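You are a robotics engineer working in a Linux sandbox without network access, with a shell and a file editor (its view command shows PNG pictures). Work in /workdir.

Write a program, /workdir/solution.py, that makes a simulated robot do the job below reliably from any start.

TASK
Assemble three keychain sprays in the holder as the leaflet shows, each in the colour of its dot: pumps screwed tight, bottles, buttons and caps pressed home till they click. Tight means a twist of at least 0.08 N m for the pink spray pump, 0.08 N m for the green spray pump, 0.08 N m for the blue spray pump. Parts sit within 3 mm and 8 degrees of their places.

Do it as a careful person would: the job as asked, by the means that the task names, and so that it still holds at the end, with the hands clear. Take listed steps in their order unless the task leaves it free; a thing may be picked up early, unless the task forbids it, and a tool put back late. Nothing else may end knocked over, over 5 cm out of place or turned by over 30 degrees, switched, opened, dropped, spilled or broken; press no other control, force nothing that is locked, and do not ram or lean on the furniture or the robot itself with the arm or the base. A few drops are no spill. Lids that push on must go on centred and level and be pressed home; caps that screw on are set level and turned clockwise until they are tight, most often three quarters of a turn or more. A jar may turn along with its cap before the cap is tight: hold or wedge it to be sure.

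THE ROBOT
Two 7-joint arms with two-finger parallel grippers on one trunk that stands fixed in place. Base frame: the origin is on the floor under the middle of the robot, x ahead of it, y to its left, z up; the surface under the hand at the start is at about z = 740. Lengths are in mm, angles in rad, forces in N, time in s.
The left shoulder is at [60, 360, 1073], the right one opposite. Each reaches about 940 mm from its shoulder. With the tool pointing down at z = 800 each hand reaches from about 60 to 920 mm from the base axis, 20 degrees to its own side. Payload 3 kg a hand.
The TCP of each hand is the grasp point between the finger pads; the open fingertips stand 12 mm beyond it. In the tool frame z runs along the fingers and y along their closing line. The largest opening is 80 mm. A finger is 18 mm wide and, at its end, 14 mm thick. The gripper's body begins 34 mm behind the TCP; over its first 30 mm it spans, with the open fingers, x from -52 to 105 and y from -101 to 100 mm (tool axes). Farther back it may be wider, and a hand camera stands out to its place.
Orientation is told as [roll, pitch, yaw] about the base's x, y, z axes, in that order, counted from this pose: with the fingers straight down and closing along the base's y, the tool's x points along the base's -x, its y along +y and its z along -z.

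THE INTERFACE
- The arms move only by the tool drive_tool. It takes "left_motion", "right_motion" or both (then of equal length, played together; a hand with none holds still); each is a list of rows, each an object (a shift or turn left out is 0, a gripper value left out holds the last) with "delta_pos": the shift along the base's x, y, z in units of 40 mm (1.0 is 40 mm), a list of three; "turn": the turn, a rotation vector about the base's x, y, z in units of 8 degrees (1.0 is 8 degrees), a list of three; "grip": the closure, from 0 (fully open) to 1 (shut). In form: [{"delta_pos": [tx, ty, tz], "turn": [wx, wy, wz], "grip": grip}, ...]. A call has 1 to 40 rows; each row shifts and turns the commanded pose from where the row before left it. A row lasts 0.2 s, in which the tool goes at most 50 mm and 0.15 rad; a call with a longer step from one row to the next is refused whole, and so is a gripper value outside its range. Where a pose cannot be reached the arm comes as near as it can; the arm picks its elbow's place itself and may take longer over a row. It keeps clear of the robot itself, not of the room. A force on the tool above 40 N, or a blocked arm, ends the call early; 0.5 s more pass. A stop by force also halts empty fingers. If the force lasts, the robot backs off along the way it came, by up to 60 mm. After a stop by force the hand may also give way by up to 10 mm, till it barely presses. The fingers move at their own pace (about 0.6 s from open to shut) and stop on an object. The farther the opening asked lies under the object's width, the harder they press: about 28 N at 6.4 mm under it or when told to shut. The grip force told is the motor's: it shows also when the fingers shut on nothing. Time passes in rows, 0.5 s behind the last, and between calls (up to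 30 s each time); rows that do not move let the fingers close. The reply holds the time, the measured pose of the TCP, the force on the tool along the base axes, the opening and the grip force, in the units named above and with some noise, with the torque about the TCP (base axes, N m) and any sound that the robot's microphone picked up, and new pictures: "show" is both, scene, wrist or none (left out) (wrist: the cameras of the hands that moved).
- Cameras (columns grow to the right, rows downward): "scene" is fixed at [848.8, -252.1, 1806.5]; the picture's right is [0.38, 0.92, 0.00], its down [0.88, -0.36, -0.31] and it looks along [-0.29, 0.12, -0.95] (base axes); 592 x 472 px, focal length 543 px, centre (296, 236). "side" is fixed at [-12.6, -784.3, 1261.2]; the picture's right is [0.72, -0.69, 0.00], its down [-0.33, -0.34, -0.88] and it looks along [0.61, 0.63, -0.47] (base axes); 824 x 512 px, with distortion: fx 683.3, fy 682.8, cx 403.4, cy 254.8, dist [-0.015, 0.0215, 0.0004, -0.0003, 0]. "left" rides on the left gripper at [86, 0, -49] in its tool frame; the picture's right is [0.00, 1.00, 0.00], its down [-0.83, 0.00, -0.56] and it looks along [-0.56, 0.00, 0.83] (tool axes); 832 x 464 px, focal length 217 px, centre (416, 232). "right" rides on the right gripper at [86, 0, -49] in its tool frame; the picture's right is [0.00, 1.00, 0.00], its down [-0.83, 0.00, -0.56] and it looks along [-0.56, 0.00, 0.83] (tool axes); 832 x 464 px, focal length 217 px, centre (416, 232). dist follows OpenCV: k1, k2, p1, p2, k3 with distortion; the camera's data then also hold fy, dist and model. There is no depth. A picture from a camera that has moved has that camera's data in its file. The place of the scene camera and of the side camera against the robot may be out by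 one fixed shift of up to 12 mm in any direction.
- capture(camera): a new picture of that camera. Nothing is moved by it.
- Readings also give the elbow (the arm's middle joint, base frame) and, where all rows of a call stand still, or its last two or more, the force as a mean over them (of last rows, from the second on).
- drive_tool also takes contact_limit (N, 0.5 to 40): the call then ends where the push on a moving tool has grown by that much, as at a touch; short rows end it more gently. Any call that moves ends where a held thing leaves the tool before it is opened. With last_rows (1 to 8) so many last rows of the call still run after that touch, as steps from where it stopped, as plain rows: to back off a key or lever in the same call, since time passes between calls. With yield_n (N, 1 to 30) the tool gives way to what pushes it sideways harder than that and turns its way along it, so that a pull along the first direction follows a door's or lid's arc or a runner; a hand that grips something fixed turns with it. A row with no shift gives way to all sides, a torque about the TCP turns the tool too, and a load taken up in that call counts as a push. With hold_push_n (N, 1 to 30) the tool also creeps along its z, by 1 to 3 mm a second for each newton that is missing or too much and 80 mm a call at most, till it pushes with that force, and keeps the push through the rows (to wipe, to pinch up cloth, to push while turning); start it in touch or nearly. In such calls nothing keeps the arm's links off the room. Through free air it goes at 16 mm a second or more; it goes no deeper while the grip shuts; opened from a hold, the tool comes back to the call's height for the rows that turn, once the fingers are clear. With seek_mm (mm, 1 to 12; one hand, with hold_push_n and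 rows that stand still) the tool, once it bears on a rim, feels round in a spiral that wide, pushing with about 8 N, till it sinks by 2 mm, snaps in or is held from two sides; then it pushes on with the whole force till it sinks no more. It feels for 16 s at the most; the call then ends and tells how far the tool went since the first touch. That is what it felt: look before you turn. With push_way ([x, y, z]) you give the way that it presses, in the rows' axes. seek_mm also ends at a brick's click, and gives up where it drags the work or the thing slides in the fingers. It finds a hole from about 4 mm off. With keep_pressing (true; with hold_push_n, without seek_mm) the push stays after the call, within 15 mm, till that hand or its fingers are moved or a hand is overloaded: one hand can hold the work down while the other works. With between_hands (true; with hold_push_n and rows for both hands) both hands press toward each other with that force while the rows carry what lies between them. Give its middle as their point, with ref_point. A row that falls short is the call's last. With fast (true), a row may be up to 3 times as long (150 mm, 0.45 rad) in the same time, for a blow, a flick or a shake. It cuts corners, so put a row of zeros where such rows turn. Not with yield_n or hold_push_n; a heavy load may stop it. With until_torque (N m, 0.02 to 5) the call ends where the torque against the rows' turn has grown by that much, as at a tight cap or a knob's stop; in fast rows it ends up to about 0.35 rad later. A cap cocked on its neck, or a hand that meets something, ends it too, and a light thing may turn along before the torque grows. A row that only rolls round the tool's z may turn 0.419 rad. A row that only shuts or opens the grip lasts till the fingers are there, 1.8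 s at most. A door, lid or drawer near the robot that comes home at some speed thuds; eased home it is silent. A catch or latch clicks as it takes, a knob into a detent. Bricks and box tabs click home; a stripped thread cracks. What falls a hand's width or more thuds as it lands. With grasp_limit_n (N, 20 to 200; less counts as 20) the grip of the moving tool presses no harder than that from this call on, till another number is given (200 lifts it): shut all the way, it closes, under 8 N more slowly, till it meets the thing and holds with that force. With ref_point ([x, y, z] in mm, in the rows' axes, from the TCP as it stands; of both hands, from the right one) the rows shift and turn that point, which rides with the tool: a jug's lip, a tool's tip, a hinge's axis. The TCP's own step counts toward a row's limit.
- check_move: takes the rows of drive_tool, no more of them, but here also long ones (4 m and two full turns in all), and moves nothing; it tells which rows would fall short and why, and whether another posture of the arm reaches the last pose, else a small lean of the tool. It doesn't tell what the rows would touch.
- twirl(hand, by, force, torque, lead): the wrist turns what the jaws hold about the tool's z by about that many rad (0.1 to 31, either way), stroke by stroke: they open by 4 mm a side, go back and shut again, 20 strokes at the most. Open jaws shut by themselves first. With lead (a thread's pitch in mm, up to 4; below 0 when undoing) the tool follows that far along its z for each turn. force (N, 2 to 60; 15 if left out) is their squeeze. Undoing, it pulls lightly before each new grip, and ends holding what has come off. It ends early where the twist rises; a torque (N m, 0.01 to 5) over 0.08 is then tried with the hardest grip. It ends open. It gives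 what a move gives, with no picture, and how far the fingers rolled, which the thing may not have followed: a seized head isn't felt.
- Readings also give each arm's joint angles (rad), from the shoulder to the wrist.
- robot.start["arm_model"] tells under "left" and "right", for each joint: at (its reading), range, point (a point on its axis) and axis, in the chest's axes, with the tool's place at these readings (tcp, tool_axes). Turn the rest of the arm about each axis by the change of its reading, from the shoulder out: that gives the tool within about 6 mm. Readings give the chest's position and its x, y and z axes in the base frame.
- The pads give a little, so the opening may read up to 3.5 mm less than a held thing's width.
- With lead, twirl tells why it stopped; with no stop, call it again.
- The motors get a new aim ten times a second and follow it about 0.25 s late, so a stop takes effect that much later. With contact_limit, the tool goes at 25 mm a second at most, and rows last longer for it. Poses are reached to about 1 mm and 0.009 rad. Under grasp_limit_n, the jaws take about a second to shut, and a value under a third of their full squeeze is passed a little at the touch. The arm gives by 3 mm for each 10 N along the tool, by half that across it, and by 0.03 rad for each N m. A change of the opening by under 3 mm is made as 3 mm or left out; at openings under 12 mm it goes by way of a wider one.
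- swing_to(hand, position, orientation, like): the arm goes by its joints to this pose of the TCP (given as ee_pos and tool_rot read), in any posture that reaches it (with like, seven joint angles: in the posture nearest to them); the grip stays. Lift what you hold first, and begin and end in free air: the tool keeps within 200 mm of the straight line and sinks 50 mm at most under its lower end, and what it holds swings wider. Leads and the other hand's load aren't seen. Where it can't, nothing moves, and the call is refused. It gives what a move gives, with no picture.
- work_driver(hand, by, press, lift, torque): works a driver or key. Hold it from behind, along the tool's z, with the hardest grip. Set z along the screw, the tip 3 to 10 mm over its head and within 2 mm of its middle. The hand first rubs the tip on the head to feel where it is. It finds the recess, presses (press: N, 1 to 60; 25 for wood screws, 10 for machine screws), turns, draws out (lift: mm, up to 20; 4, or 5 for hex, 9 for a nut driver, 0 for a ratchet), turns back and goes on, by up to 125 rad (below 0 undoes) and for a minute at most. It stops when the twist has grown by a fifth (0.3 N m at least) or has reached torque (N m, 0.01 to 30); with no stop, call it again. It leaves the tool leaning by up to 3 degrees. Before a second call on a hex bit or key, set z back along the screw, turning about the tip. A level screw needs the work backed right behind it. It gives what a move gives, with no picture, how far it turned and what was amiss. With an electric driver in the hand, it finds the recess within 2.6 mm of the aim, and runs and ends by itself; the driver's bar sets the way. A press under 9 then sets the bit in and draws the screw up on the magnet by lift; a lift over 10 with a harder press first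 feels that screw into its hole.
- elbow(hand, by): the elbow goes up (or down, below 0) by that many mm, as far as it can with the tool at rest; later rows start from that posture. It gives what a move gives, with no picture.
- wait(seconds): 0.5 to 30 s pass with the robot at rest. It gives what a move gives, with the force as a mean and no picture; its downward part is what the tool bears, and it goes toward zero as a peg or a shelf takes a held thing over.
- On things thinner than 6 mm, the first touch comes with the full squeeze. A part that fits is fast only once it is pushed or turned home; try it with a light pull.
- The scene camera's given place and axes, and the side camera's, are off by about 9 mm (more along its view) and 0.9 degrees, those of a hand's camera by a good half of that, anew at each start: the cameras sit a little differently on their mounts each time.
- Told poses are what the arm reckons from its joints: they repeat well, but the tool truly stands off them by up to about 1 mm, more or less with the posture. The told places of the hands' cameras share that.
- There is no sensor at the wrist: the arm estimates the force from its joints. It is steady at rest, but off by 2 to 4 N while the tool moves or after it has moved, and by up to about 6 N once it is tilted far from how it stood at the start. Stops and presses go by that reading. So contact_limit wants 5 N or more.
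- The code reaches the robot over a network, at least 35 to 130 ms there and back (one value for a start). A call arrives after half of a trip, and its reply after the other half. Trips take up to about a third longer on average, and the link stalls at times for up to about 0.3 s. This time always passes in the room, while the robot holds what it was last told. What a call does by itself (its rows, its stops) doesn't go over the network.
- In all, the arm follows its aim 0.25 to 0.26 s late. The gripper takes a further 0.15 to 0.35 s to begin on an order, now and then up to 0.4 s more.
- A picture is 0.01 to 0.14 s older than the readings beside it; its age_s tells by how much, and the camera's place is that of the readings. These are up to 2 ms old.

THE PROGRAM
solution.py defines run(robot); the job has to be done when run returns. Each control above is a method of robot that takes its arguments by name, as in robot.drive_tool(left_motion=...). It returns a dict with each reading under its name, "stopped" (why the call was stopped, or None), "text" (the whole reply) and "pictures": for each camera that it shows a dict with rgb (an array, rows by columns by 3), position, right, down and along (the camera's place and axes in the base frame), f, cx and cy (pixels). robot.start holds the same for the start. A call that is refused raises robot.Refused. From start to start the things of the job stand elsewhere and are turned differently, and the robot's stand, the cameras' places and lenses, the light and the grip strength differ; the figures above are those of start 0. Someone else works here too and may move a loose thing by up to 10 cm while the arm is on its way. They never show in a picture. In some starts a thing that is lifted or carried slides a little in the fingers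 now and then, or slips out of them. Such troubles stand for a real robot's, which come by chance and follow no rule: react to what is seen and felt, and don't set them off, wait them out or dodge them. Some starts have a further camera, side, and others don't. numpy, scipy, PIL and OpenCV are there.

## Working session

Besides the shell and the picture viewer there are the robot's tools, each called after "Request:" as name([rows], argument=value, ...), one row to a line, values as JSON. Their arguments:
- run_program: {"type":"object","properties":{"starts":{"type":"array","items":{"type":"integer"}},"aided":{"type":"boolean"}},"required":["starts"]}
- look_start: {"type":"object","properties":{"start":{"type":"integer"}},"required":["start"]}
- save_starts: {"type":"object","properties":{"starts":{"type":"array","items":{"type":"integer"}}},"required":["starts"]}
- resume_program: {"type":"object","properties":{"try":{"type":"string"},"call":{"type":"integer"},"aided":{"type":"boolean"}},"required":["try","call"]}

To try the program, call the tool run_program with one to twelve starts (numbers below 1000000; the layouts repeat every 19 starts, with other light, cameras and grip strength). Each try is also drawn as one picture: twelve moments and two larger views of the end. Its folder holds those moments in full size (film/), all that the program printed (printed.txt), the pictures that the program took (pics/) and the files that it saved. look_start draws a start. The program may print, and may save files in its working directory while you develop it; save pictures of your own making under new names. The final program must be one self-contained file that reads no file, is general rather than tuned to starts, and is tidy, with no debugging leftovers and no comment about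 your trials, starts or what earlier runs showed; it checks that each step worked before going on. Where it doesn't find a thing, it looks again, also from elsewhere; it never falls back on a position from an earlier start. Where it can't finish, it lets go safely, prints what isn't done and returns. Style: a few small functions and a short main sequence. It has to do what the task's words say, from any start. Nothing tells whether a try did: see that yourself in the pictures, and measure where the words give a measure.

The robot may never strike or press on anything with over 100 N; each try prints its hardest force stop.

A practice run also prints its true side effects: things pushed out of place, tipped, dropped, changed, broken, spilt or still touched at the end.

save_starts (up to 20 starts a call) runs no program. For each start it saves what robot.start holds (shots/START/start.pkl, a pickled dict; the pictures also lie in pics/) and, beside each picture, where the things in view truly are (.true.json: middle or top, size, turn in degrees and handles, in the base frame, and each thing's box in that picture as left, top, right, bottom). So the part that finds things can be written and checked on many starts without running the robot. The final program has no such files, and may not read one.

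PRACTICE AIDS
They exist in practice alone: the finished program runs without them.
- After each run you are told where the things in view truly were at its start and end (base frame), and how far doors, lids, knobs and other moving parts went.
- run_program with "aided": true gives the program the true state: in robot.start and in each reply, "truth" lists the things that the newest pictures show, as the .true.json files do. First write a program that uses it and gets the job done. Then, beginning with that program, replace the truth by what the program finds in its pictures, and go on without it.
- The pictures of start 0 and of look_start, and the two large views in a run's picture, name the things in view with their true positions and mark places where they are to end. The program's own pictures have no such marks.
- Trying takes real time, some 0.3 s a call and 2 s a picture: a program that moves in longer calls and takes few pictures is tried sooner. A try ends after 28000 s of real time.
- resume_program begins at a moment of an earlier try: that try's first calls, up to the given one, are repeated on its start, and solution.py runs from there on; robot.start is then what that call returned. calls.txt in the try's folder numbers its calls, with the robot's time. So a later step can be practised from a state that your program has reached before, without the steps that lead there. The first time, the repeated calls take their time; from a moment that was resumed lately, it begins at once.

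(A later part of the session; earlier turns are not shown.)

```bash
cd /workdir; cat src/e_bench.py src/f_grasp.py
```

```text
# ------------------------------------------------------------------ the bench

class Bench:
    """The robot's two arms and what is known about the things in front of them."""

    def __init__(self, robot):
        self.robot, self.readings = robot, dict(robot.start)
        self.arms = [Arm(self, 'left'), Arm(self, 'right')]
        self.holder, self.dots = None, {}
        self.floor = self.fixtures = self.furniture = self.screens = []
        self.surveys = self.clicks = 0
        self.parts = [Part(kind, colour) for kind in KINDS for colour in COLOURS]

    def other(self, arm):
        return self.arms[arm is self.arms[0]]

    def nearest_arms(self, part):
        return sorted(self.arms, key=lambda arm: -arm.side * part.pose[1, 3])

    def things(self, but=None):
        """What stands on or round the table."""
        return self.fixtures + [s for part in self.parts if part is not but for s in part.solids()]

    def obstacles(self, arm):
        return self.floor + self.things() + self.other(arm).body()

    def seat(self, part):
        return self.holder @ shift(0, self.dots[part.colour][1], part.kind.seat) @ spin(z=180)

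    def round(self, part):
        """What may hide the part in a picture, each solid with its colour."""
        return ([(None, s) for s in self.screens] +
                [(p.colour, s) for p in self.parts if p is not part for s in p.solids()[:len(p.kind.shapes)]])

    def set_holder(self, holder):
        self.holder = holder
        self.floor, self.fixtures = moved(holder, [TABLE, MAT]), moved(holder, [HOLDER, WALL] + RACK + LEAFLET + CLUTTER + POSTS)
        self.furniture, self.screens = self.floor + self.fixtures, moved(holder, [HOLDER] + RACK + LEAFLET + CLUTTER)
        for arm in self.arms:
            arm.rest[1, 3] = holder[1, 3] - 50 + arm.side * 470


def find_holder(bench):
    """Find the row of dots in the first pictures, or else in new ones from higher up."""
    def views():
        pictures = bench.robot.start['pictures']
        yield from (View(pictures[name]) for name in ('right', 'left', 'scene'))
        for (x, y), arm in product(((480, 180), (400, 260), (560, 160)), bench.arms):
            arm.swing(shift(x, arm.side * y, 1020) @ DOWN)
            yield arm.look()

    row = next(filter(None, map(dot_row, views())), None)
    if row is None:
        raise Trouble('the holder was not found')
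    order = sorted(COLOURS, key=lambda colour: row[colour][1])
    along = row[order[2]] - row[order[0]]
    bench.set_holder(pose(row[order[1]], (0, 0, heading(along) - 90)) @ shift(x=DOT_TO_POCKET))
    bench.dots = {colour: (-DOT_TO_POCKET, DOT_PITCH * i, 0) for i, colour in enumerate(order, -1)}


def tour(bench, arm):
    """Pictures of the arm's half of the bench and of the holder, from all sides and each time from a little elsewhere."""
    views, (dx, dy, height) = [], ((0, 0, 180), (25, 40, 200), (-20, -30, 195))[bench.surveys % 3]
    bench.other(arm).park()
    arm.grip(80)
    for x, y, yaw in ((-170, 270, 0), (-150, 0, 0), (-40, -120, 65), (160, 250, 180), (100, 430, -85), (-70, 190, -65)):
        eye = shift(x + dx, arm.side * (y + dy), height)
        for more in (0, 25, -25, 50, -50):
            goal = bench.holder @ eye @ spin(z=arm.side * (yaw + more)) @ shift(x=86) @ DOWN
            if room([goal], 80, bench.obstacles(arm)) > 12 and arm.posture(goal)[0] is not None:
                arm.swing(goal)
                views.append(arm.look())
                break
    return views


def measure_holder(bench, tours):
    """Calibrate both hand cameras on the holder's dots, and make the arms agree on where it stands."""
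    found = [calibrate(views, bench.holder, bench.dots) for views in tours]
    if any(result is None for result in found):
        raise Trouble("the holder's dots were not seen well enough")
    (_, left), (_, right) = found
    bench.set_holder(pose((left + right)[:3, 3] / 2, turn_between(left, right) / 2) @ shift(*-left[:3, 3]) @ left)
    for arm, views, (fix, holder) in zip(bench.arms, tours, found):
        arm.fix, arm.bias = fix, shift(*(bench.holder - holder)[:3, 3])
        arm.white = np.median([view.white for view in views], axis=0)
        for view in views:
            view.camera = arm.bias @ view.camera


def survey(bench):
    """Look over the whole bench and find every part that is not fitted yet."""
    if bench.holder is None:
        find_holder(bench)
    tours = [tour(bench, arm) for arm in bench.arms]
    bench.surveys += 1
    if bench.arms[0].white is None:
        measure_holder(bench, tours)
    for part in bench.parts:
        part.pose = part.pose if part.fitted else None
    views = tours[0] + tours[1]
    for colour in COLOURS:
        part = next((part for part in bench.parts if part.colour == colour and not part.fitted), None)
        if part and bench.surveys > 1:
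            share, T = trial(part, bench.seat(part), views, bench.round(part))
            part.pose = T if share > 0.5 and abs(T[2, 3] - bench.seat(part)[2, 3] - 3) < 5 else None
    search(bench, views)


# ------------------------------------------------------------------ choosing a grasp

# The use is to 'fit' the part, to 'pass' it to the other hand, or only to 'move' it to where it can be taken better.
# reach is the open tool's pose in the part's frame, and hold the same once the fingers have shut.
Grasp = namedtuple('Grasp', 'cost use reach hold opening')
APPROACH = 45
TUBE = 3.3


def from_top(tips, roll):
    return spin(z=roll) @ shift(z=tips + 12) @ DOWN


def rolls(kind):
    return range(0, 360, 90 if kind.square else 10)


@cache
def square_grasps(kind):
    """The grasps that hold a part squarely: from its top to fit it, and from its side or foot to pass it on."""
    found = [(0.4 * higher + kind.faces_dot * min(abs(roll - 180) / 25, 2.5), 'fit',
              from_top(kind.tips + higher, roll), kind.width)
             for roll in rolls(kind) for higher in ((0,) if kind is COLLAR else (0, 4))]
    for roll, lean, (depth, cost) in product(rolls(kind), range(75, 181, 15), ((9, 0), (7, 0.2), (5, 0.6))):
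        hold = spin(z=roll) @ spin(y=-lean) @ DOWN @ shift(z=depth - 12)
        top = apply(hold, [(-9, 0, 12), (9, 0, 12)])[:, 2].max()
        for lower in {PUMP: (0, 15), COLLAR: ()}.get(kind, [0]):
            found.append((2 + cost + abs(lean - 90) / 60 + lower / 15, 'pass', shift(z=kind.split - lower - top) @ hold,
                          TUBE if kind is PUMP else kind.width))
    return [Grasp(cost + tight, use, hold, hold, max(width + spare, 13))
            for cost, use, hold, width in found for spare, tight in ((14, 0), (8, 1))]


def handles(kind):
    """Where a part can be pinched at all: a cost, a frame whose y is the closing line, and whether it may roll."""
    half = kind.solids[0].half
    spots = [(abs(share), share * half[2]) for share in (-0.6, 0, 0.6)]
    spots += {PUMP: [(0.5, -28), (1, -40), (1.5, -52), (2, -64)], BOTTLE: [(1, 44)]}.get(kind, [])
    found = [(cost, shift(z=z) @ spin(z=roll), not kind.square) for cost, z in spots for roll in rolls(kind)[::1 if kind.square else 3]]
    if kind not in (BOTTLE, COLLAR):
        points = [(7, 0, 3)] if kind is PUMP else [(0, 0, 0), (half[0] - 4, 0, 0)]
        found += [(1 + point[0] / half[0], spin(z=roll) @ shift(*point) @ spin(x=side), False)
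                  for point in points for roll in range(0, 360, 30) for side in (90, -90)]
    return map(np.array, zip(*found))


def crowding(bench, part, tools, openings):
    """A cost, for each of many poses of the hand, of leaning and of coming near things; high where it would touch."""
    tips = ROUGH_FINGERS + np.sign(ROUGH_FINGERS) * (0, 0.5, 0) * np.reshape(openings, (-1, 1, 1))
    hand = np.concatenate([apply(tools, ROUGH_PALM), apply(tools, tips)], 1)
    gap, over = gap_to(hand, bench.things(part), 12), gap_to(hand, bench.floor, 2)
    faults = np.clip([3 - gap, 1.3 - over, 40 * (tools[:, 2, 2] + 0.6)], 0, None).sum(0)
    return 5 * (1 + tools[:, 2, 2]) + 5 * np.exp(-np.maximum(gap, 0) / 4) + 3 * faults


def square_options(bench, part):
    grasps = [grasp for grasp in square_grasps(part.kind) if part.pose[2, :3] @ grasp.reach[:3, 2] < -0.6]
    if not grasps:
        return []
    costs, _, reaches, _, openings = map(np.array, zip(*grasps))
    costs += crowding(bench, part, part.pose @ reaches, openings)
    return [grasp._replace(cost=cost) for cost, grasp in zip(costs, grasps) if cost < 7]


def loose_options(bench, part):
    """Grasps for a part in a tight corner, found by trial; the fingers may meet it askew and draw it in as they shut."""
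    base, frames, rolling = handles(part.kind)
    own, random = skin(part.kind.solids, part.kind.width / 7), np.random.default_rng(bench.surveys)
    low, high = np.array([(-20, -1000, -6, 2.5, -40, -33), (20, 1000, 6, 9, 40, 33)])

    def build(i, x):
        roll, lean, aside, depth, skew, offset = x.T
        hold = frames[i] @ spin(z=roll * rolling[i]) @ spin(y=lean) @ DOWN @ shift(aside, 0, depth - 12)
        return hold @ spin(z=skew) @ shift(y=offset), hold

    def rate(i, x):
        reach, hold = build(i, x)
        between = apply(inv(reach), own)
        swept = (np.abs(between[..., 0]) < 11) & (between[..., 2] < 14)
        opening = np.maximum(2 * (np.abs(between[..., 1]) * swept).max(1) + 9, 13)
        sunk = -gap_to(apply(part.pose @ reach @ inv(hold), own[::7]), bench.floor + bench.things(part), 0)
        cost = (base[i] + (x[:, 2] / 6) ** 2 + ((9 - x[:, 3]) / 5) ** 2 + np.abs(x[:, 4]) / 15 + np.abs(x[:, 5]) / 12
                + 3 * np.clip([sunk - 4, opening - 79], 0, None).sum(0))
        return cost + crowding(bench, part, part.pose @ reach, opening), opening

    i, x = random.integers(len(frames), size=20000), random.uniform(low, high, (20000, 6))
    x[:, 4:] *= random.random((len(x), 2)) < 0.6
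    down = np.flatnonzero((part.pose @ build(i, x)[0])[:, 2, 2] < -0.65)[:2000]
    costs = rate(i[down], x[down])[0]
    keep = np.argsort(costs)[:200]
    i, x, costs = i[down][keep], x[down][keep], costs[keep]
    for scale in np.geomspace(1.5, 0.25, 50):
        step = random.normal(size=x.shape) * (7, 7, 3, 2, 10, 8) * scale * (random.random(x.shape) < 0.5)
        tried = np.clip(x + step, low, high)
        new = rate(i, tried)[0]
        x[new < costs], costs = tried[new < costs], np.minimum(new, costs)
    return [Grasp(cost, 'move', reach, hold, opening)
            for cost, reach, hold, opening in zip(costs, *build(i, x), rate(i, x)[1]) if cost < 14 and opening <= 80]


@cache
def hand_skin(opening):
    return np.concatenate([skin(fingers(opening), 4), PALM_SKIN])


def room(tools, opening, solids, within=15):
    """The least gap between the solids and the hand in these poses."""
    return gap_to(apply(np.array(tools), hand_skin(round(opening))), solids, within).min()


def can_reach(arm, part, tool, opening, back=APPROACH):
    """Whether the hand can come along its fingers to a pose by the part."""
    way, solids = tool @ shift(z=-np.linspace(0, back, 6)), arm.bench.things(part)
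    return (room(way[:1], opening, arm.bench.floor, 1) > 0.7 and room(way, opening, solids, 3) > 2 and
            room(way[-1:], opening, solids, 7) > 6.5 and arm.reaches(way[0]) and arm.reaches(way[-1]))


def way_out(bench, part, tool, hold, width):
    """The poses by which a part is taken into the open: straight back, or sideways from under something."""
    solids, load = bench.things(part), skin(moved(inv(hold), part.kind.solids), 4)
    for back, far, turn in product((14, 35, 85), (0, 35, 70), range(0, 360, 45)):
        start = tool @ shift(z=-back)
        aside = shift(*spin(z=turn)[:3, 0] * far) @ start
        way = np.array([start + (aside - start) * share for share in (0.25, 0.5, 0.75)] + list(shift(z=np.arange(0, 76, 15)) @ aside))
        if (far or not turn) and gap_to(apply(way, load), solids, 2).min() > 1.5 and room(way, width, solids, 2) > 1.5:
            return [start] + [aside] * (far > 0) + [shift(z=50) @ aside]


def best_seat(arm, part, hold):
    """The part's pose on its seat, turned as suits the hand best; or None."""
    seats = arm.bench.seat(part) @ spin(z=np.arange(0, 1 if part.kind.faces_dot else 360, 90))
    costs = crowding(arm.bench, part, seats @ hold, part.kind.width + 12) + [arm.bother(seat @ hold) for seat in seats]
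    return next((seat for seat in seats[np.argsort(costs)] if can_reach(arm, part, seat @ hold, part.kind.width + 12, 70)), None)


def meeting(giver, part, hold):
    """Where the hands pass a part over the mat, both leaning alike: the giver's pose and the taker's hold; or None."""
    bench, kind = giver.bench, part.kind
    taker, solids = bench.other(giver), bench.floor + bench.things(part)
    lean = spin(x=taker.side * angle(hold[:3, 2], (0, 0, -1)) / 2) @ spin(z=taker.side * 90) @ DOWN
    roll = min(rolls(kind), key=lambda roll: (lean @ inv(hold) @ from_top(0, roll))[0, 0])
    giving = moved(hold, PALM + fingers(TUBE if kind is PUMP else kind.width))
    takes = from_top(np.arange(max(kind.tips, kind.split + 1.5), kind.solids[0].half[2] - 3, 0.5)[:24], roll)
    take = next((take for take in takes if room([take], kind.width + 10, giving, 2) > 1.3), None)
    if take is None:
        return None
    for z, x, y in product((100, 130, 160, 200), (-80, -120, -30), (0, -80, 80)):
        give = shift(bench.holder[0, 3] + x, y, HOLDER_TOP + z) @ lean
        where = give @ inv(hold)
        poses = where @ take, give, where @ take @ shift(z=-APPROACH), give @ shift(z=-APPROACH)
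        if room(poses, kind.width + 10, solids) > 12 and gap_to(skin(moved(where, kind.solids), 6), solids) > 15:
            if taker.reaches(poses[0]) and giver.reaches(give) and taker.reaches(poses[2]):
                return give, take


def workable(arm, part, grasp):
    """Whether the arm can take the part so, bring it out, and do with it what the grasp is for."""
    tool = part.pose @ grasp.reach
    if (room([grasp.reach], grasp.opening, part.kind.solids, 1) < 0.5 or not can_reach(arm, part, tool, grasp.opening)
            or not way_out(arm.bench, part, tool, grasp.hold, min(grasp.opening, part.kind.width))):
        return False
    if grasp.use == 'pass':
        place = meeting(arm, part, grasp.hold)
        return place is not None and best_seat(arm.bench.other(arm), part, place[1]) is not None
    return grasp.use == 'move' or best_seat(arm, part, grasp.hold) is not None


def choose(bench, part, grasps):
    """The best arm and grasp, out of some, for the part as it lies; or None."""
    options = [(grasp.cost + handicap + arm.bother(part.pose @ grasp.reach), arm, grasp)
               for arm, handicap in zip(bench.nearest_arms(part), (0, 1.5)) for grasp in grasps
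               if norm(part.pose[:3, 3] - arm.joints.points[0]) < 940]
    return next(((arm, grasp) for _, arm, grasp in sorted(options, key=first)[:120] if workable(arm, part, grasp)), None)
```

```bash
cd /workdir; cat src/g_look.py src/h_work.py
```

```text
# ------------------------------------------------------------------ looking closely

def resting(kind, T):
    """The pose, turned about the part's middle, in which it would lie still on a level surface."""
    ways = [spin(z=round(heading(T[2]) / 90) * 90 if kind.square else heading(T[2]))[:3, 0]] * (kind is not COLLAR)
    ways += [(0, 0, 1)] * (kind is not PUMP) + [(0, 0, -1)] * (kind not in (PUMP, BOTTLE))
    up = T[:3, :3] @ max(ways, key=T[2, :3].dot)
    axis = np.cross(up, (0, 0, 1))
    return pose(T[:3, 3], axis / (norm(axis) + 1e-9) * angle(up, (0, 0, 1))) @ shift(*-T[:3, 3]) @ T


def settle(bench, part, views):
    """Fit the part to the views as lying flat on the mat or the table, where it nearly does."""
    kind = part.kind
    if not kind.square and abs(part.pose[2, 2]) < 0.8:
        part.pose = part.pose @ spin(z=heading(part.pose[2]))
    level = resting(kind, part.pose)
    if norm(turn_between(part.pose, level)) < min(12, 4 + 50 / kind.solids[0].half[2]):
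        bottom = apply(level, corners(kind.solids[0]))[:, 2].min()
        drop = min([bottom - s.pose[2, 3] - s.half[2] for s in bench.floor], key=abs)
        part.pose = shift(z=-drop * (drop < 3)) @ level
        fit(part, views, bench.round(part), slack=(9, 9, 0.01 if drop < 3 else 9, 0.01, 0.01, 9), reaches=(4, 3))


def viewpoints(arm, part, views):
    """Poses of the tool from which its camera has a close view of the part that is unlike those taken; best first."""
    middle = part.pose[:3, 3]
    points, blockers = apply(part.pose, corners(part.kind.solids[0])[::3]), [s for _, s in arm.bench.round(part)]
    options = []
    for yaw, height, back in product(range(0, 360, 20), (40, 70, 100, 135), (0, 45, -45)):
        tool = shift(*middle) @ spin(z=yaw) @ shift(-back, 0, height + part.kind.width / 2) @ DOWN
        way = (tool @ arm.mount)[:3, 3] - middle
        alike = sum(np.exp(-(angle(way, view.eye - middle) / 50) ** 2) for view in views)
        hidden = in_the_way(points, middle + way, blockers).any(0).mean()
        options.append((norm(way) / 50 + 3 * alike + 4 * hidden + arm.bother(tool) + (back < 0), tool))
    return [tool for _, tool in sorted(options, key=first)]


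def view_from(arm, tools):
    """A picture from the first of the poses that the arm can take."""
    arm.grip(80)
    for tool in tools:
        if room([tool], 80, arm.bench.obstacles(arm)) > 10 and arm.reaches(tool):
            arm.swing(tool)
            return arm.look()
    raise Trouble(f'the {arm.name} arm finds no place to look from')


def side_view(arm):
    """A picture by the other arm of the held part, from the side on which a swivel in the fingers shows."""
    other, lower_end = arm.bench.other(arm), apply(arm.tool @ inv(arm.hold), (0, 0, -20))
    tools = [shift(*lower_end) @ spin(z=heading(arm.tool[:3, 1]) + side + aside) @ shift(-back, 0, height) @ DOWN
             for back, height in ((140, 20), (175, 45), (210, 70)) for aside in (30, -30, 10, -10) for side in (0, 180)]
    view = view_from(other, sorted(tools, key=lambda tool: other.side * (lower_end - tool[:3, 3])[1] > 20))
    other.park()
    return view


def is_there(bench, part, views):
    """Whether the part's colour shows where the views see the inside of its main piece."""
    points, blockers = apply(part.pose, 0.75 * corners(part.kind.solids[0])), [s for _, s in bench.round(part)]
    labels = np.concatenate([view.labels_at(view.project(points))[view.sees(points, blockers)] for view in views])
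    return len(labels) < 10 or np.mean(labels == COLOURS.index(part.colour)) > 0.55


def hollow(bench, part, views):
    """How sure the views are (-1 to 1) that a cup's open end is where its pose has it, and not at its other end."""
    end, hole, lip = part.kind.mouth
    ring = spin(z=np.arange(0, 360, 90 if part.kind.square else 30))[:, :3, 0]
    total = weight = 0
    for view, sign in product(views, (1, -1)):
        points = apply(part.pose, np.array([ring * r + (0, 0, sign * end) for r in (lip, hole, hole / 2)]))
        facing = np.cos(np.radians(angle(view.eye - points[2, 0], points[0].mean(0) - part.pose[:3, 3])))
        if facing > 0.4 and view.sees(points.reshape(-1, 3), [s for _, s in bench.round(part)]).all():
            light = np.log(view.sample(view.project(points)).mean(-1) + 8)
            total += sign * facing * np.clip((light[0].mean() - light[1:].mean()) / 0.15 - 1, -1, 1)
            weight += facing
    return total / (weight + 0.5)


def nozzle(part, view, others):
    """How far from the button's x its pale nozzle shows in a view, and how well the view faces it (0 if it isn't seen)."""
    part = Part(part.kind, part.colour, part.pose)
    fit(part, [view], others, slack=(1, 1, 0.1, 0.1, 0.1, 0.1), axes=view.camera[:3, :3], reaches=(3, 3))
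    turns = heading(apply(inv(part.pose), view.eye)) + np.arange(-66, 67, 2)
    rich = view.richness(apply(part.pose @ spin(z=turns), [(6.5, 0, z) for z in (0, 0.7, 1.4, 2.1, 2.8, 3.5)]), part.colour)
    pale = ndimage.uniform_filter(np.clip(1 - rich / np.quantile(rich, 0.7), 0, 1), 3).max(1)
    spots = ndimage.label(pale > 0.6 * pale.max())[0]
    spot = spots == spots[np.argmax(pale)]
    turn = np.average(turns[spot], weights=pale[spot] - 0.59 * pale.max() + 1e-9)
    nozzle.info = round(pale.max(), 2)
    return turn, (pale.max() > 0.5 and not spot[[0, -1]].any()) * np.cos(np.radians(turn - turns.mean()))


def orient(arm, part, views):
    """Settle which end of a cup is its top, and where an upright button's nozzle points; tell whether that is sure."""
    bench = arm.bench
    while part.kind.mouth:
        sure = hollow(bench, part, views)
        hollow.info = round(sure, 2)
        part.pose = part.pose @ spin(x=180 * (sure < 0))
        if abs(sure) > 0.35:
            if part.kind is not BUTTON or part.pose[2, 2] < 0.7:
                break
            turn, seen = max((nozzle(part, view, bench.round(part)) for view in views), key=itemgetter(1))
            if seen:
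                part.pose = part.pose @ spin(z=turn)
                break
        if len(views) == 6:
            return False
        views.append(view_from(arm, viewpoints(arm, part, views)))
        settle(bench, part, views)
    return True


def inspect(arm, part):
    """Measure from close by how the part lies, following it if it has been moved, and return the views."""
    bench = arm.bench
    bench.other(arm).park()
    for _ in range(2):
        views = []
        for _ in range(2):
            views.append(view_from(arm, viewpoints(arm, part, views)))
        middle, starts = part.pose[:3, 3], [part.pose]
        if part.kind in (BUTTON, CAP):
            starts += [shift(*middle)] + [pose(middle, (0, 0, yaw)) @ spin(y=90) for yaw in range(0, 180, 30)]
        share, part.pose = max([trial(part, T, views, bench.round(part)) for T in starts], key=first)
        part.share = share
        if share > 0.4 and is_there(bench, part, views):
            settle(bench, part, views)
            return views
        part.pose = None
        search(bench, views)
        if part.pose is None:
            break
    raise Trouble(f'the {part} is not where it was')


def measure_hold(arm, views):
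    """Measure how the part sits in the fingers, in which it may have slid or swivelled; tell how far it has moved."""
    kind, tool, others, results = arm.part.kind, arm.tool, arm.bench.round(arm.part), []
    for view in views:
        view.hand = view.hand + moved(tool, fingers(arm.width))
    ray = apply(inv(tool), views[0].eye) - inv(arm.hold)[:3, 3]
    axes = (tool @ spin(y=np.degrees(np.arctan2(ray[0], ray[2]))))[:3, :3]
    for swivel in (0, 12, -12, 24, -24):
        held = Part(kind, arm.part.colour, tool @ spin(y=swivel) @ inv(arm.hold))
        if kind is COLLAR:
            held.pose = variants(held, views, others)[0][0]
        share = fit(held, views, others, (4, 0.5, 4 if views[1:] else 0.4, 0.2, 2, 0.2), axes, (9, 7, 5, 3, 3))
        results.append((share - abs(swivel) / 200, held.pose))
    share, held.pose = max(results, key=first)
    if share < 0.3:
        raise Trouble(f'the {held} does not show in the hand')
    if kind is PUMP and arm.width > 2 * TUBE:
        middle = held.pose[:3, 3]
        poses = pose(middle, np.outer(np.arange(-15, 15.5, 0.5), tool[:3, 1])) @ shift(*-middle) @ held.pose
        scores = tube_scores([(views[-1], [], [])], middle, poses[:, :3, 2])
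        plain = np.flatnonzero(scores > 0.85 * scores.max())
        measure_hold.tube = scores.round(2)
        held.pose = poses[int(np.median(plain))] if scores.max() > 0.3 else held.pose
    if kind is COLLAR:
        fit(held, views, others, (0.5, 0.5, 0.5, 0.2, 0.2, 9), tool[:3, :3], (4, 3))
    if kind is BUTTON and held.pose[2, 2] > 0.8 and not views[1:]:
        turn, seen = nozzle(held, views[0], others)
        held.pose = held.pose @ spin(z=turn * (seen > 0))
    points = hull(*kind.solids)
    before, arm.hold = arm.hold, inv(held.pose) @ tool
    measure_hold.info = share, arm.hold, before
    return norm(apply(inv(arm.hold), points) - apply(inv(before), points), axis=1).max()


# ------------------------------------------------------------------ handling a part

def close_in(arm, goal):
    """Bring the open hand round a part, gently, and give up if it meets something on the way."""
    arm.line(goal @ shift(z=-APPROACH + 12))
    arm.line(goal, 25, contact_limit=7)
    if norm((arm.tool - goal)[:3, 3]) > 3.5:
        raise Trouble(f'the {arm.name} hand met something')


def take(arm, part, grasp, views):
    """Pick the part up, after a last look from just over it."""
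    bench = arm.bench
    bench.other(arm).park()
    arm.grip(grasp.opening)
    arm.swing(part.pose @ grasp.reach @ shift(z=-APPROACH))
    view = arm.look()
    if not is_there(bench, part, [view]):
        raise Trouble(f'the {part} has been moved')
    settle(bench, part, views + [view])
    tool = part.pose @ grasp.reach
    way = way_out(bench, part, tool, grasp.hold, min(grasp.opening, part.kind.width))
    close_in(arm, tool)
    width = TUBE if grasp.use == 'pass' and part.kind is PUMP else part.kind.width
    arm.pinch(part, grasp.hold @ inv(tool) @ arm.tool, *((0, grasp.opening - 5) if grasp.use == 'move' else (width, width)))
    for T in way or [tool @ shift(z=-APPROACH)]:
        arm.line(T, 70)


def hand_over(giver):
    """Pass the held part to the other hand, which takes it from its top."""
    part, taker = giver.part, giver.bench.other(giver)
    for _ in range(3):
        place = meeting(giver, part, giver.hold)
        if place is None:
            raise Trouble(f'there is no room to pass the {part} on')
        give, hold = place
        giver.swing(give)
        taker.grip(part.kind.width + 10)
        taker.swing(give @ inv(giver.hold) @ hold @ shift(z=-APPROACH - 10))
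        if measure_hold(giver, [giver.look(), taker.look()]) < 5:
            break
        taker.park()
    hold = (meeting(giver, part, giver.hold) or place)[1]
    goal = giver.tool @ inv(giver.hold) @ hold
    close_in(taker, goal)
    taker.pinch(part, hold @ shift(z=(inv(goal) @ taker.tool)[2, 3]), part.kind.width, part.kind.width)
    giver.let_go()
    for arm in giver, taker:
        arm.line(arm.tool @ shift(z=-APPROACH))
    giver.park()
    return taker


def handy(bench, part, where):
    """Whether the part, lying so, could be taken squarely when its turn comes and the stacks have grown."""
    poses = [other.pose for other in bench.parts]
    for other in bench.parts:
        if KINDS.index(other.kind) <= KINDS.index(part.kind):
            other.pose = where if other is part else bench.seat(other)
    plan = choose(bench, part, [grasp for grasp in square_options(bench, part) if grasp.cost < 5])
    for other, T in zip(bench.parts, poses):
        other.pose = T
    return plan is not None


def free_places(arm):
    """Poses in which the held part could rest on the mat, the roomiest first."""
    bench, kind = arm.bench, arm.part.kind
    spots = apply(bench.holder, np.mgrid[-130:50:15, -360:361:15, -19:-18].reshape(3, -1).T)
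    tall = bench.screens + [s for part in bench.parts for s in moved(bench.seat(part), part.kind.solids)]
    merit = (np.minimum(distance(spots + (0, 0, 10), bench.things()), 70) + 0.4 * np.minimum(distance(spots, tall), 110)
             - 0.04 * np.abs(spots[:, 1] - arm.side * 170))
    attitudes = [resting(kind, T @ inv(arm.hold)) for T in (arm.tool, DOWN)] + [spin(y=45) @ DOWN @ inv(arm.hold)]
    for attitude in attitudes:
        attitude[:3, 3] = 0
        points, left = apply(attitude, skin(kind.solids, 3)), merit.copy()
        lifted = shift(*-(points.min(0) + points.max(0))[:2] / 2, -points[:, 2].min()) @ attitude
        for _ in range(6 * ((attitude @ arm.hold)[2, 2] < -0.55)):
            spot = spots[np.argmax(left)]
            left[norm(spots - spot, axis=1) < 50] = -np.inf
            poses = shift(*spot) @ spin(z=np.arange(0, 360, 30)) @ lifted
            yield from sorted(poses, key=lambda T: arm.bother(T @ arm.hold) - 0.5 * T[0, 2])


def set_down(arm):
    """Put the held part on a free spot, if possible one from which it can be taken well."""
    bench, part, hold = arm.bench, arm.part, arm.hold
    places = list(islice((T for T in free_places(arm) if gap_to(apply(T, skin(part.kind.solids, 5)), bench.things()) > 12
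                          and can_reach(arm, part, shift(z=1) @ T @ hold, min(arm.width + 12, 80))), 16))
    if not places:
        raise Trouble(f'there is no room to put the {part} down')
    where = next((T for T in places if handy(bench, part, T)), places[0])
    arm.swing(shift(z=55) @ where @ hold)
    arm.line(shift(z=20) @ where @ hold)
    lower(arm, where @ hold, 1.5)
    part.pose = arm.tool @ inv(hold)
    arm.let_go()
    arm.line(arm.tool @ shift(z=-APPROACH))


def pick(bench, part, squarely=True):
    """Measure the part and take it, or else a neighbour that is in the way: the arm, and what its grasp is good for."""
    arm = bench.nearest_arms(part)[0]
    views = inspect(arm, part)
    plan = squarely and orient(arm, part, views) and choose(bench, part, square_options(bench, part))
    plan = plan or choose(bench, part, loose_options(bench, part))
    if plan:
        take(plan[0], part, plan[1], views)
        return plan[0], plan[1].use
    loose = [other for other in bench.parts if other is not part and not other.fitted and other.pose is not None]
    if not (squarely and loose):
        raise Trouble(f'there is no way to take the {part}')
    return pick(bench, min(loose, key=lambda other: distance(part.pose[None, :3, 3], other.solids())[0]), False)


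def fetch(bench, part):
    """Get the part into a hand that holds it from its top, and return that arm."""
    for _ in range(5):
        arm, use = pick(bench, part)
        if use == 'pass':
            arm = hand_over(arm)
        if use == 'fit' or use == 'pass' and part.kind is not BUTTON:
            return arm
        set_down(arm)
    raise Trouble(f'the {part} could not be brought upright')


# ------------------------------------------------------------------ fitting a part

TORQUE = 0.14       # N m, well over what counts as tight
PITCH, THREAD = 3, 6


def lower(arm, goal, beyond=5):
    """Lower the hand till it touches, and tell how far over the goal it then is."""
    if (arm.tool - goal)[2, 3] < 14 or not arm.line(shift(z=12) @ goal, 25, contact_limit=6):
        arm.line(shift(z=-beyond) @ goal, 10, contact_limit=6)
    return (arm.tool - goal)[2, 3]


def feel_in(arm, goal):
    """Lower the part onto its seat; where it lands on a rim, try again a little aside. Tell whether it is on."""
    clicks = arm.bench.clicks
    for x, y in ((0, 0), (1.7, 0), (-1.7, 0), (0, 1.7), (0, -1.7), (3.4, 0), (-3.4, 0)):
        aim = shift(*goal[:2, :2] @ (x, y)) @ goal
        if x or y:
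            arm.line(shift(z=4) @ arm.tool, 30)
            arm.line(shift(z=(arm.tool - aim)[2, 3]) @ aim, 30)
        if lower(arm, aim) < arm.part.kind.rim or arm.bench.clicks > clicks:
            return True
    return False


def put_on(arm):
    """Bring the held part over its stack, see how it sits in the fingers, and lower it on."""
    bench, part = arm.bench, arm.part
    stack = [s for other in bench.parts if other.fitted and other.colour == part.colour for s in other.solids()]
    rise = hull(bench.fixtures[0], *stack)[:, 2].max() - hull(*moved(bench.seat(part), part.kind.solids))[:, 2].min()

    def goal():
        seat = best_seat(arm, part, arm.hold)
        if seat is None:
            raise Trouble(f'the {part} cannot be brought to its seat')
        return seat @ arm.hold

    arm.swing(shift(z=rise + 35) @ goal())
    for _ in range(2):
        measure_hold(arm, [arm.look()] + ([side_view(arm)] if part.kind in (BOTTLE, PUMP) else []))
        arm.swing(shift(z=rise + 12) @ (aim := goal()))
        if feel_in(arm, aim):
            return
        arm.line(shift(z=rise + 35) @ aim, 60)
    raise Trouble(f'the {part} does not go on')


def press(arm, clicks, pushes):
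    """Push down harder and harder till there has been a click, and tell whether there has."""
    for push in pushes:
        if arm.bench.clicks <= clicks:
            arm.drive([{}] * 6, hold_push_n=push, push_way=[0, 0, -1])
    return arm.bench.clicks > clicks


def press_with_fingertips(arm, part, clicks):
    top = hull(*part.solids())[:, 2].max()
    goal = shift(*part.pose[:2, 3], top + 12) @ spin(z=heading(-arm.tool[:3, 0])) @ DOWN
    arm.grip(0)
    arm.line(shift(z=15) @ goal)
    lower(arm, goal)
    clicked = press(arm, clicks, (16, 24, 32))
    arm.line(shift(z=45) @ goal)
    return clicked


def screw_tight(arm, part):
    """Grip the pump anew, upright, turn it till the twist is there, and tell whether it has come down its thread."""
    goal = shift(*part.pose[:2, 3], part.pose[2, 3] + part.kind.tips + 12) @ spin(z=heading(-arm.tool[:3, 0])) @ DOWN
    arm.line(shift(z=THREAD) @ goal, 30)
    for _ in range(3):
        reply = arm.call('twirl', hand=arm.name, by=15, force=20, torque=TORQUE, lead=PITCH)
        if reply['stopped']:
            return 'twist' in reply['stopped'] and (arm.tool - goal)[2, 3] < THREAD / 2
    return False


def sits_well(arm, part):
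    """Whether the part shows on its seat, and a collar's ring toward the dot; it is given the pose that shows."""
    bench, seat, view = arm.bench, part.pose, arm.look()
    if not is_there(bench, part, [view]):
        raise Trouble(f'the {part} is not on its seat')
    if part.kind is COLLAR:
        part.pose = variants(part, [view], [])[0][0]
        fit(part, [view], bench.round(part), slack=(1, 1, 0.1, 0.1, 0.1, 9), reaches=(4, 3))
    return angle(part.pose[:3, 0], seat[:3, 0]) < 5


def fit_part(arm):
    """Put the held part on its stack and make it fast."""
    part, clicks = arm.part, arm.bench.clicks
    put_on(arm)
    fast = not part.kind.clicks or press(arm, clicks, (12, 17, 22))
    arm.let_go()
    part.pose = arm.bench.seat(part)
    if part.kind is PUMP:
        fast = screw_tight(arm, part)
    arm.line(shift(z=50) @ arm.tool)
    if not (fast or part.kind.clicks and press_with_fingertips(arm, part, clicks)):
        raise Trouble(f'the {part} is not fast')
    part.fitted = sits_well(arm, part)


# ------------------------------------------------------------------ the job

def back_off(arm):
    """Free the hand: draw it back along its fingers, put down what it holds, and park it."""
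    if arm.part is None and arm.width < 12:
        arm.grip(14)
    if room([arm.tool], arm.width, arm.bench.obstacles(arm), 30) < 30:
        arm.line(arm.tool @ shift(z=-APPROACH - 15), 60)
    if arm.part:
        set_down(arm)
    arm.park()


def next_step(bench):
    """Clear one part out of a corner that the stacks would shut, or else fit the next one."""
    loose = [part for part in bench.parts if not part.fitted]
    due = [part for part in loose if part.kind is loose[0].kind and part.pose is not None]
    if not due:
        raise Trouble(f'the {loose[0]} was not found')
    for part in loose:
        if part.pose is not None and part.chances:
            part.chances -= 1
            if not handy(bench, part, part.pose):
                set_down(pick(bench, part, squarely=False)[0])
            part.chances = 0
    part = next((part for part in due if choose(bench, part, square_options(bench, part))), due[0])
    fit_part(fetch(bench, part))


def attempt(bench, step, *arguments):
    try:
        step(*arguments)
    except (Trouble, bench.robot.Refused) as trouble:
        print(f'Trouble: {trouble}')


def assemble(bench):
    survey(bench)
    for _ in range(2 * len(bench.parts)):
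        if not all(part.fitted for part in bench.parts):
            next_step(bench)


def run(robot):
    bench = Bench(robot)
    for _ in range(20):
        attempt(bench, assemble, bench)
        for arm in sorted(bench.arms, key=lambda arm: arm.part is not None):
            attempt(bench, back_off, arm)
        if all(part.fitted for part in bench.parts):
            return
    print('Not done:', ', '.join(str(part) for part in bench.parts if not part.fitted))
```

```bash
cd /workdir; cat t_full.py dev_log.py mk.sh ev.sh; echo ------; cat offl.py; echo ------; cat t9.py; echo ------; cat t16.py; cat sub.py
```

```text
import sys as _sys
_run = run
_TN={'bumper':'bottle bumper','bottle':'mini bottle','collar':'key ring collar','pump':'spray pump','button':'spray button','cap':'dust cap'}
_TC={'bumper':[0,0,0],'bottle':[0,0,9.5],'collar':[12.5,0,0],'pump':[0,0,-25],'button':[0,0,0],'cap':[0,0,0]}
_G={'truth':{}}
def _ev(*a):
    print(f"{_G['r'].n:4d} {_G['r'].t:6.0f}", *a, file=_G['ev'], flush=True)
def _f(v,n=1): return '['+' '.join(f'{x:.{n}f}' for x in np.ravel(v))+']'
def _err(p,T):
    t=_G['truth'].get(p.colour+' '+_TN[p.kind.name])
    if t is None or T is None: return ''
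    s=f"err {_f(apply(T,_TC[p.kind.name])-t['centre'])} tilt {angle(T[:3,2],(0,0,1)):.0f}/{t.get('tilt')}"
    if p.kind.faces_dot: s+=f" yaw {np.degrees(np.arctan2(T[1,0],T[0,0])):.0f}/{t.get('yaw')}"
    return s
_put=Logged.put
def _put2(s,name,kw,r):
    for t in r.get('truth',[]): _G['truth'][t['name']]=t
    _put(s,name,kw,r)
    if name!='start' and 'text' in r:
        for l in r['text'].split('\n'):
            if 'heard' in l: _ev('      ',l)
        if r.get('stopped'): _ev('      stopped:',r['stopped'][:70])
Logged.put=_put2
_look=Arm.look
def _look2(arm):
    v=_look(arm); f=_sys._getframe(1); tags=[]; part=None
    while f and len(tags)<8:
        tags.append(f.f_code.co_name)
        if part is None and isinstance(f.f_locals.get('part'),Part): part=f.f_locals['part']
        f=f.f_back
    b=arm.bench
    _pickle.dump(dict(n=_G['r'].n,tags=tags,arm=arm.name,camera=v.camera,tool=v.tool,width=arm.width,white=arm.white,part=str(part),
        holds={a.name:(str(a.part),a.hold,a.tool,a.width) for a in b.arms},poses={str(p):(p.pose,p.fitted) for p in b.parts},holder=b.holder,dots=b.dots,
        fix=arm.fix,bias=arm.bias,truth=dict(_G['truth'])),_G['lk']); _G['lk'].flush()
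    return v
Arm.look=_look2
def _wrap(name,after):
    fn=globals()[name]
    def w(*a,**k):
        c=_time.process_time()
        r=fn(*a,**k)
        s=after(r,*a,**k)
        if s is not None: _ev(name,s,f'cpu {_time.process_time()-c:.1f}' if _time.process_time()-c>3 else '')
        return r
    w.__dict__=fn.__dict__
    globals()[name]=w
_wrap('survey',lambda r,b:'\n'+'\n'.join(f'         {p} {_f(p.pose[:3,3],0) if p.pose is not None else None} {_err(p,p.pose)}' for p in b.parts if not p.fitted))
_wrap('inspect',lambda r,arm,p:f'{p} {arm.name} share {p.share:.2f} {_err(p,p.pose)}')
_wrap('orient',lambda r,arm,p,v:f'{p} {r} views {len(v)} {getattr(nozzle,"info","")} {_err(p,p.pose)}' if p.kind in (BUTTON,CAP,BUMPER) else None)
_wrap('take',lambda r,arm,p,g,v:f'{p} {arm.name} {g.use} cost {g.cost:.1f} w {arm.width:.1f}')
_wrap('measure_hold',lambda r,arm,v:f'{arm.part} {arm.name} share {measure_hold.info[0]:.2f} d(tool) {_f((inv(measure_hold.info[2])@measure_hold.info[1])[:3,3])} {_f(turn_between(np.eye(4),inv(measure_hold.info[2])@measure_hold.info[1]))} {_err(arm.part,arm.tool@inv(arm.hold))}')
_wrap('hand_over',lambda r,g:f'{r.part} to {r.name} w {r.width:.1f}')
_wrap('set_down',lambda r,arm:f'{arm.name}')
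_wrap('lower',lambda r,arm,g,*a:f'{arm.part} over {r:.1f} F {_f(arm.reading("contact_force"))}')
_wrap('feel_in',lambda r,arm,g:f'{r} {_f((arm.tool-g)[:3,3])}')
_wrap('press_home',lambda r,arm,c:f'{r} F {_f(arm.reading("contact_force"))} z {arm.tool[2,3]:.1f}')
_wrap('screw_tight',lambda r,arm,g:f'{r} {_f((arm.tool-g)[:3,3])}')
_wrap('fit_part',lambda r,arm:'DONE '+' '.join(f'{p} {_err(p,p.pose)}' for p in arm.bench.parts if p.fitted and not getattr(p,'_told',0) and not setattr(p,'_told',1)))
_init=Trouble.__init__
def _init2(s,*a):
    _init(s,*a); _ev('TROUBLE',*a)
Trouble.__init__=_init2
def run(robot):
    _G.update(r=Logged(robot),ev=open('events.txt','w'),lk=open('looks.pkl','wb'))
    try: _run(_G['r'])
    except Exception:
        _ev(_tb.format_exc()); print(_tb.format_exc()[-600:])
    print('calls',_G['r'].n,'t',_G['r'].t)

# ---------------------------------------------------------------- development harness
import pickle as _pickle, time as _time, traceback as _tb
class Logged:
    def __init__(s, robot):
        s._r = robot; s.start = robot.start; s.Refused = robot.Refused; s.n = 0; s.t = 0
        s.f = open('calls.pkl', 'wb'); s.put('start', {}, robot.start)
    def put(s, name, kw, r):
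        r = dict(r)
        if 'pictures' in r:
            r['pictures'] = {k: {**p, 'rgb': cv2.imencode('.png', np.asarray(p['rgb']), [cv2.IMWRITE_PNG_COMPRESSION, 1])[1]} for k, p in r['pictures'].items() if k != 'side'}
        _pickle.dump((name, kw, r), s.f); s.f.flush()
    def __getattr__(s, name):
        def call(**kw):
            s.n += 1
            try: r = getattr(s._r, name)(**kw)
            except s.Refused as e:
                s.put(name, kw, {'refused': str(e)}); raise
            s.put(name, kw, r); s.t = r.get('time_s', s.t)
            return r
        return call
#!/bin/sh
cat /workdir/src/*.py /workdir/dev_log.py "$@" > /workdir/solution.py
#!/bin/sh
# ev.sh run from to
grep -v '^         ' runs/$1/events.txt | grep -v 'stopped: stopped in row.*force on the tool changed' | grep -v -E 'press_home True|feel_in True| survey $' | awk -v a=${2:-0} -v b=${3:-99999} '$1>=a && $1<=b' | sed 's/  */ /g' | cut -c1-140
------
import pickle,glob,sys,time,numpy as np,cv2,json
from mont import mont
np.set_printoptions(precision=2,suppress=True,linewidth=200)
SRC=''.join(open(f).read() for f in sorted(glob.glob('/workdir/src/*.py')))
open('/tmp/core.py','w').write(SRC)
exec(compile(SRC,'/tmp/core.py','exec'))
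def load(d):
    out=[]
    with open(d+'/calls.pkl','rb') as f:
        while True:
            try: n,kw,r=pickle.load(f)
            except Exception: break
            out.append((n,kw,r))
    return out
def dec(p): return {**p,'rgb':cv2.imdecode(p['rgb'],1)} if p['rgb'].ndim<3 else p
class Fake:
    """kinematic stand-in"""
    class Refused(Exception): pass
    def __init__(s,start): s.start=start; s.st={**start,'text':''}; s.t=0; s.log=[]
    def swing_to(s,hand,position,orientation,like):
        dq=np.abs(np.array(like)-s.st[hand+'_joint angles']).max(); s.t+=dq/.65+.7
        s.log.append((hand,np.round(position),np.round(like,2),round(dq,2)))
        s.st.update({hand+'_ee_pos':position,hand+'_tool_rot':orientation,hand+'_joint angles':like,'stopped':None}); return dict(s.st)
    def capture(s,camera): return {'pictures':s.start['pictures']}
def truth_of(C):
    T={}
    for n,kw,r in C:
        for t in r.get('truth',[]): T[t['name']]=t
    return T
def survey_of(d):
    """bench with holder, and uncalibrated views per arm"""
    C=load(d); st=dict(C[0][2]); st['pictures']={k:dec(p) for k,p in st['pictures'].items()}
    f=Fake(st); b=Bench(f); find_holder(b); V={'left':[],'right':[]}
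    for n,kw,r in C:
        if n=='capture':
            f.capture=lambda camera,r=r:{'pictures':{camera:dec(r['pictures'][camera])}}
            a=b.arms[kw['camera']=='right']; V[a.name].append(a.look())
            if len(V['right'])==6: break
    T=truth_of(C[:28]); H=np.array(T['blue key ring collar']['centre'])+[98,-275,5]
    return b,V,T,H
TN={'bumper':'bottle bumper','bottle':'mini bottle','collar':'key ring collar','pump':'spray pump','button':'spray button','cap':'dust cap'}
TC={'bumper':[0,0,0],'bottle':[0,0,9.5],'collar':[12.5,0,0],'pump':[0,0,-25],'button':[0,0,0],'cap':[0,0,0]}
def calibrated(d):
    b,V,T,H=survey_of(d)
    measure_holder(b,[V['left'],V['right']])
    return b,V['left']+V['right'],T,H
def report(p,T):
    if p.pose is None: return f'{p} MISSING'
    t=T.get(p.colour+' '+TN[p.kind.name]); c=apply(p.pose,TC[p.kind.name]); tilt=angle(p.pose[:3,2],(0,0,1))
    e=c-t['centre'] if t else c
    return f'{str(p):13s} sh {getattr(p,"share",0):.2f} riv {getattr(p,"rival",0):.2f} flip {getattr(p,"flip",0):.2f} err {e.round(1)} tilt {tilt:.0f}/{t["tilt"] if t else "?"}'
def draw(v,solids,im=None,k=1,col=(0,255,255)):
    if im is None: im=cv2.resize(v.rgb[...,::-1],None,fx=k,fy=k,interpolation=cv2.INTER_CUBIC)
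    for s in solids:
        X=corners(s)
        if apply(inv(v.camera),X)[:,2].min()<5: continue
        h=cv2.convexHull(np.float32((v.project(X)+.5)*k-.5)); cv2.polylines(im,[np.int32(np.clip(h,-9000,9000)*16)],True,col,1,cv2.LINE_AA,4)
    return im
def crop(v,X,r,k,solids=(),sol2=()):
    u,w=v.project(X); import copy
    c=copy.copy(v); c.centre=v.centre-[int(u)-r,int(w)-r]
    c.rgb=cv2.warpAffine(v.rgb,np.float32([[1,0,r-int(u)],[0,1,r-int(w)]]),(2*r,2*r))
    return draw(c,sol2,draw(c,solids,k=k),k,(0,0,255))
class Run:
    def __init__(s,d):
        s.d=d=d if d.startswith('runs') else 'runs/'+d; s.C=load(d); s.L={}
        with open(d+'/looks.pkl','rb') as f:
            while True:
                try: l=pickle.load(f)
                except Exception: break
                s.L[l['n']]=l
    def view(s,n):
        l=s.L[n]; v=View(dec(s.C[n][2]['pictures'][l['arm']]),l['white']); v.camera,v.tool=l['camera'],l['tool']
        v.hand=moved(v.tool,PALM[:1]+fingers(l['width'])); return v
    def bench(s,n):
        l=s.L[n]; st=dict(s.C[0][2]); st['pictures']={k:dec(p) for k,p in st['pictures'].items()}
        for c in s.C[:n]: st.update({k:v for k,v in c[2].items() if k!='pictures'})
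        b=Bench(Fake(dict(s.C[0][2],pictures=st['pictures']))); b.readings.update(st); b.robot.st.update(st); b.set_holder(l['holder']); b.dots=l['dots']; b.P={str(p):p for p in b.parts}
        for p in b.parts: p.pose,p.fitted=l['poses'][str(p)]
        for a in b.arms:
            m=[x for x in s.L.values() if x['arm']==a.name and x['white'] is not None]
            if m: a.fix,a.bias,a.white=m[0]['fix'],m[0]['bias'],m[0]['white']
            a.part=b.P.get(l['holds'][a.name][0]); a.hold=l['holds'][a.name][1]
        return b
    def truth(s,n,name):
        c,k=name.split(); return s.L[n]['truth'].get(c+' '+TN[k])
    def find(s,tag,part=''): return [n for n,l in s.L.items() if tag in l['tags'] and part in l['part']]
def grid(ims,cols,path='/tmp/v.png'):
    h=max(i.shape[0] for i in ims); w=max(i.shape[1] for i in ims); G=np.zeros((h*-(-len(ims)//cols),w*cols,3),np.uint8)
    for k,i in enumerate(ims): G[k//cols*h:k//cols*h+i.shape[0],k%cols*w:k%cols*w+i.shape[1]]=i
    cv2.imwrite(path,G)
def outl(v,part,r,k,labels=False):
    X=part.pose[:3,3]; im=crop(v,X,r,k); u,w=np.int_(v.project(X)); o=np.array([u-r,w-r])
    if labels:
        lab=cv2.warpAffine(np.uint8(v.labels==COLOURS.index(part.colour)),np.float32([[1,0,-o[0]],[0,1,-o[1]]]),(2*r,2*r))
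        cs,_=cv2.findContours(cv2.resize(lab,None,fx=k,fy=k,interpolation=cv2.INTER_NEAREST),cv2.RETR_LIST,cv2.CHAIN_APPROX_NONE); cv2.drawContours(im,cs,-1,(255,255,255),1)
    _,px,_=outline(v,[apply(part.pose,sh) for sh in part.kind.shapes])
    for p in px: cv2.circle(im,tuple(np.int_((p-o+.5)*k-.5)),1,(0,255,255),-1)
    return im
------
# kinematic dry run of the whole job
import offl
from offl import *
from t5 import scene
from multiprocessing import Pool
import traceback
def one(s):
    out=[]; b=scene(s); f=b.robot; f.t=0
    def drive_tool(left_motion=None,right_motion=None,**k):
        arm=b.arms[left_motion is None]; rows=left_motion or right_motion; T=inv(arm.bias)@arm.tool; h=arm.name
        for r in rows:
            T=pose(T[:3,3]+40*np.array(r.get('delta_pos',(0,0,0))),8*np.array(r.get('turn',(0,0,0.))))@shift(*-T[:3,3])@T
            if 'grip' in r: f.st[h+'_grip_width']=80*(1-r['grip']); f.t+=.8
            f.t+=.2
        f.t+=.7
        q=arm.joints.solve(T,arm.reading('joint angles')[None])
        if len(q): f.st[h+'_joint angles']=q[0]
        else: out.append(f'   line IK fails {h} {arm.part}')
        f.st.update({h+'_ee_pos':T[:3,3],h+'_tool_rot':Rotation.from_matrix((T@DOWN)[:3,:3]).as_euler('xyz'),'stopped':None})
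        return dict(f.st)
    f.drive_tool=drive_tool
    class V: pass
    def look(arm):
        v=V(); v.eye=(arm.tool@arm.mount)[:3,3]; v.hand=[]; return v
    offl.Arm.look=look
    def pinch(arm,part,hold,least,most):
        w=max(least,min(most,part.kind.width))-1
        f.st[arm.name+'_grip_width']=b.readings[arm.name+'_grip_width']=w
        arm.part,arm.hold,arm.held_width,part.pose=part,hold,w,None
    offl.Arm.pinch=pinch
    def inspect(arm,part):
        b.other(arm).park(); arm.grip(80); v=[another_view(arm,part,[])]; v.append(another_view(arm,part,v)); return v
    def lower(arm,goal,beyond=5): arm.line(goal,15); return 0
    offl.inspect=inspect; offl.lower=lower; offl.orient=offl.is_there=offl.press_home=offl.screw_tight=lambda *a:True
    offl.settle=offl.measure_hold=lambda *a:None
    seq=[]
    if not hasattr(offl,'_take'): offl._take=offl.take
    def take(arm,part,g,v): seq.append(f'{part.colour[0]}{part.kind.name[:3]}:{arm.name[0]}{g.use[0]}'); offl._take(arm,part,g,v)
    offl.take=take
    t0=time.process_time(); cleared=set()
    try:
        while not all(p.fitted for p in b.parts): next_step(b,cleared)
        for a in b.arms: back_off(a)
    except Trouble as e: out.append('   TROUBLE '+str(e)+' @ '+' > '.join(x.name for x in traceback.extract_tb(e.__traceback__))+' '+str(seq[-1:]))
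    except Exception: out.append(traceback.format_exc())
    return '\n'.join([f'--- L{s%19} cpu {time.process_time()-t0:.0f} sim {f.t:.0f} picks {len(seq)} '+' '.join(x for x in seq if x[-1]=='m')]+out)
if __name__=='__main__':
    S=[int(a) for a in sys.argv[1:]] or range(19,38)
    with Pool(2,maxtasksperchild=1) as P:
        for o in P.imap(one,S): print(o,flush=True)
------
from offl import *
import offl
from multiprocessing import Pool
def one(d):
    R=Run(d); out=[]
    for n in sorted(R.find('hand_over')+R.find('fit_part')):
        b=R.bench(n); G=[a for a in b.arms if a.part]
        if not G: continue
        g=G[0]; p=g.part
        if 'hand_over' in R.L[n]['tags']:
            if R.L[n]['arm']==g.name: continue
            V=[R.view(n-1),R.view(n)]; tag='pass'
        else: V=[R.view(n)]; tag='fit '
        t=R.truth(n,str(p))
        if t is None or (tag=='fit ' and p.kind in (BOTTLE,PUMP)): continue
        def e():
            T=g.tool@inv(g.hold); x=(apply(T,TC[p.kind.name])-t['centre'])@g.tool[:3,:3]
            return f"{x.round(1)} t{angle(T[:3,2],(0,0,1))-t['tilt']:.0f}"+(f" y{(heading(T[:3,0])-t['yaw']+90*(p.kind is BUTTON)+180)%360-180:.0f}" if p.kind.faces_dot else '')
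        a=e()
        try: m=measure_hold(g,V); out.append(f'{d[-2:]} {n} {tag} {p} {a} -> {e()} sh {measure_hold.info[0]:.2f} m {m:.1f}')
        except Trouble as x: out.append(f'{d[-2:]} {n} {p} {x}')
    return out
if __name__=='__main__':
  with Pool(2,maxtasksperchild=1) as P: O=sum(P.map(one,sorted(glob.glob('runs/'+sys.argv[1]+'*'))),[])
  print('\n'.join(sorted([' '.join(o.split()) for o in O],key=lambda o:(o.split()[4],o.split()[2]))))
def sub(path,*pairs):
    s=open(path).read()
    for a,b in zip(pairs[::2],pairs[1::2]):
        assert s.count(a)==1,(path,a,s.count(a)); s=s.replace(a,b)
    open(path,'w').write(s)
def between(path,a,b,new):
    s=open(path).read(); i=s.index(a); j=s.index(b,i) if b else len(s)
    open(path,'w').write(s[:i]+new+s[j:])
```

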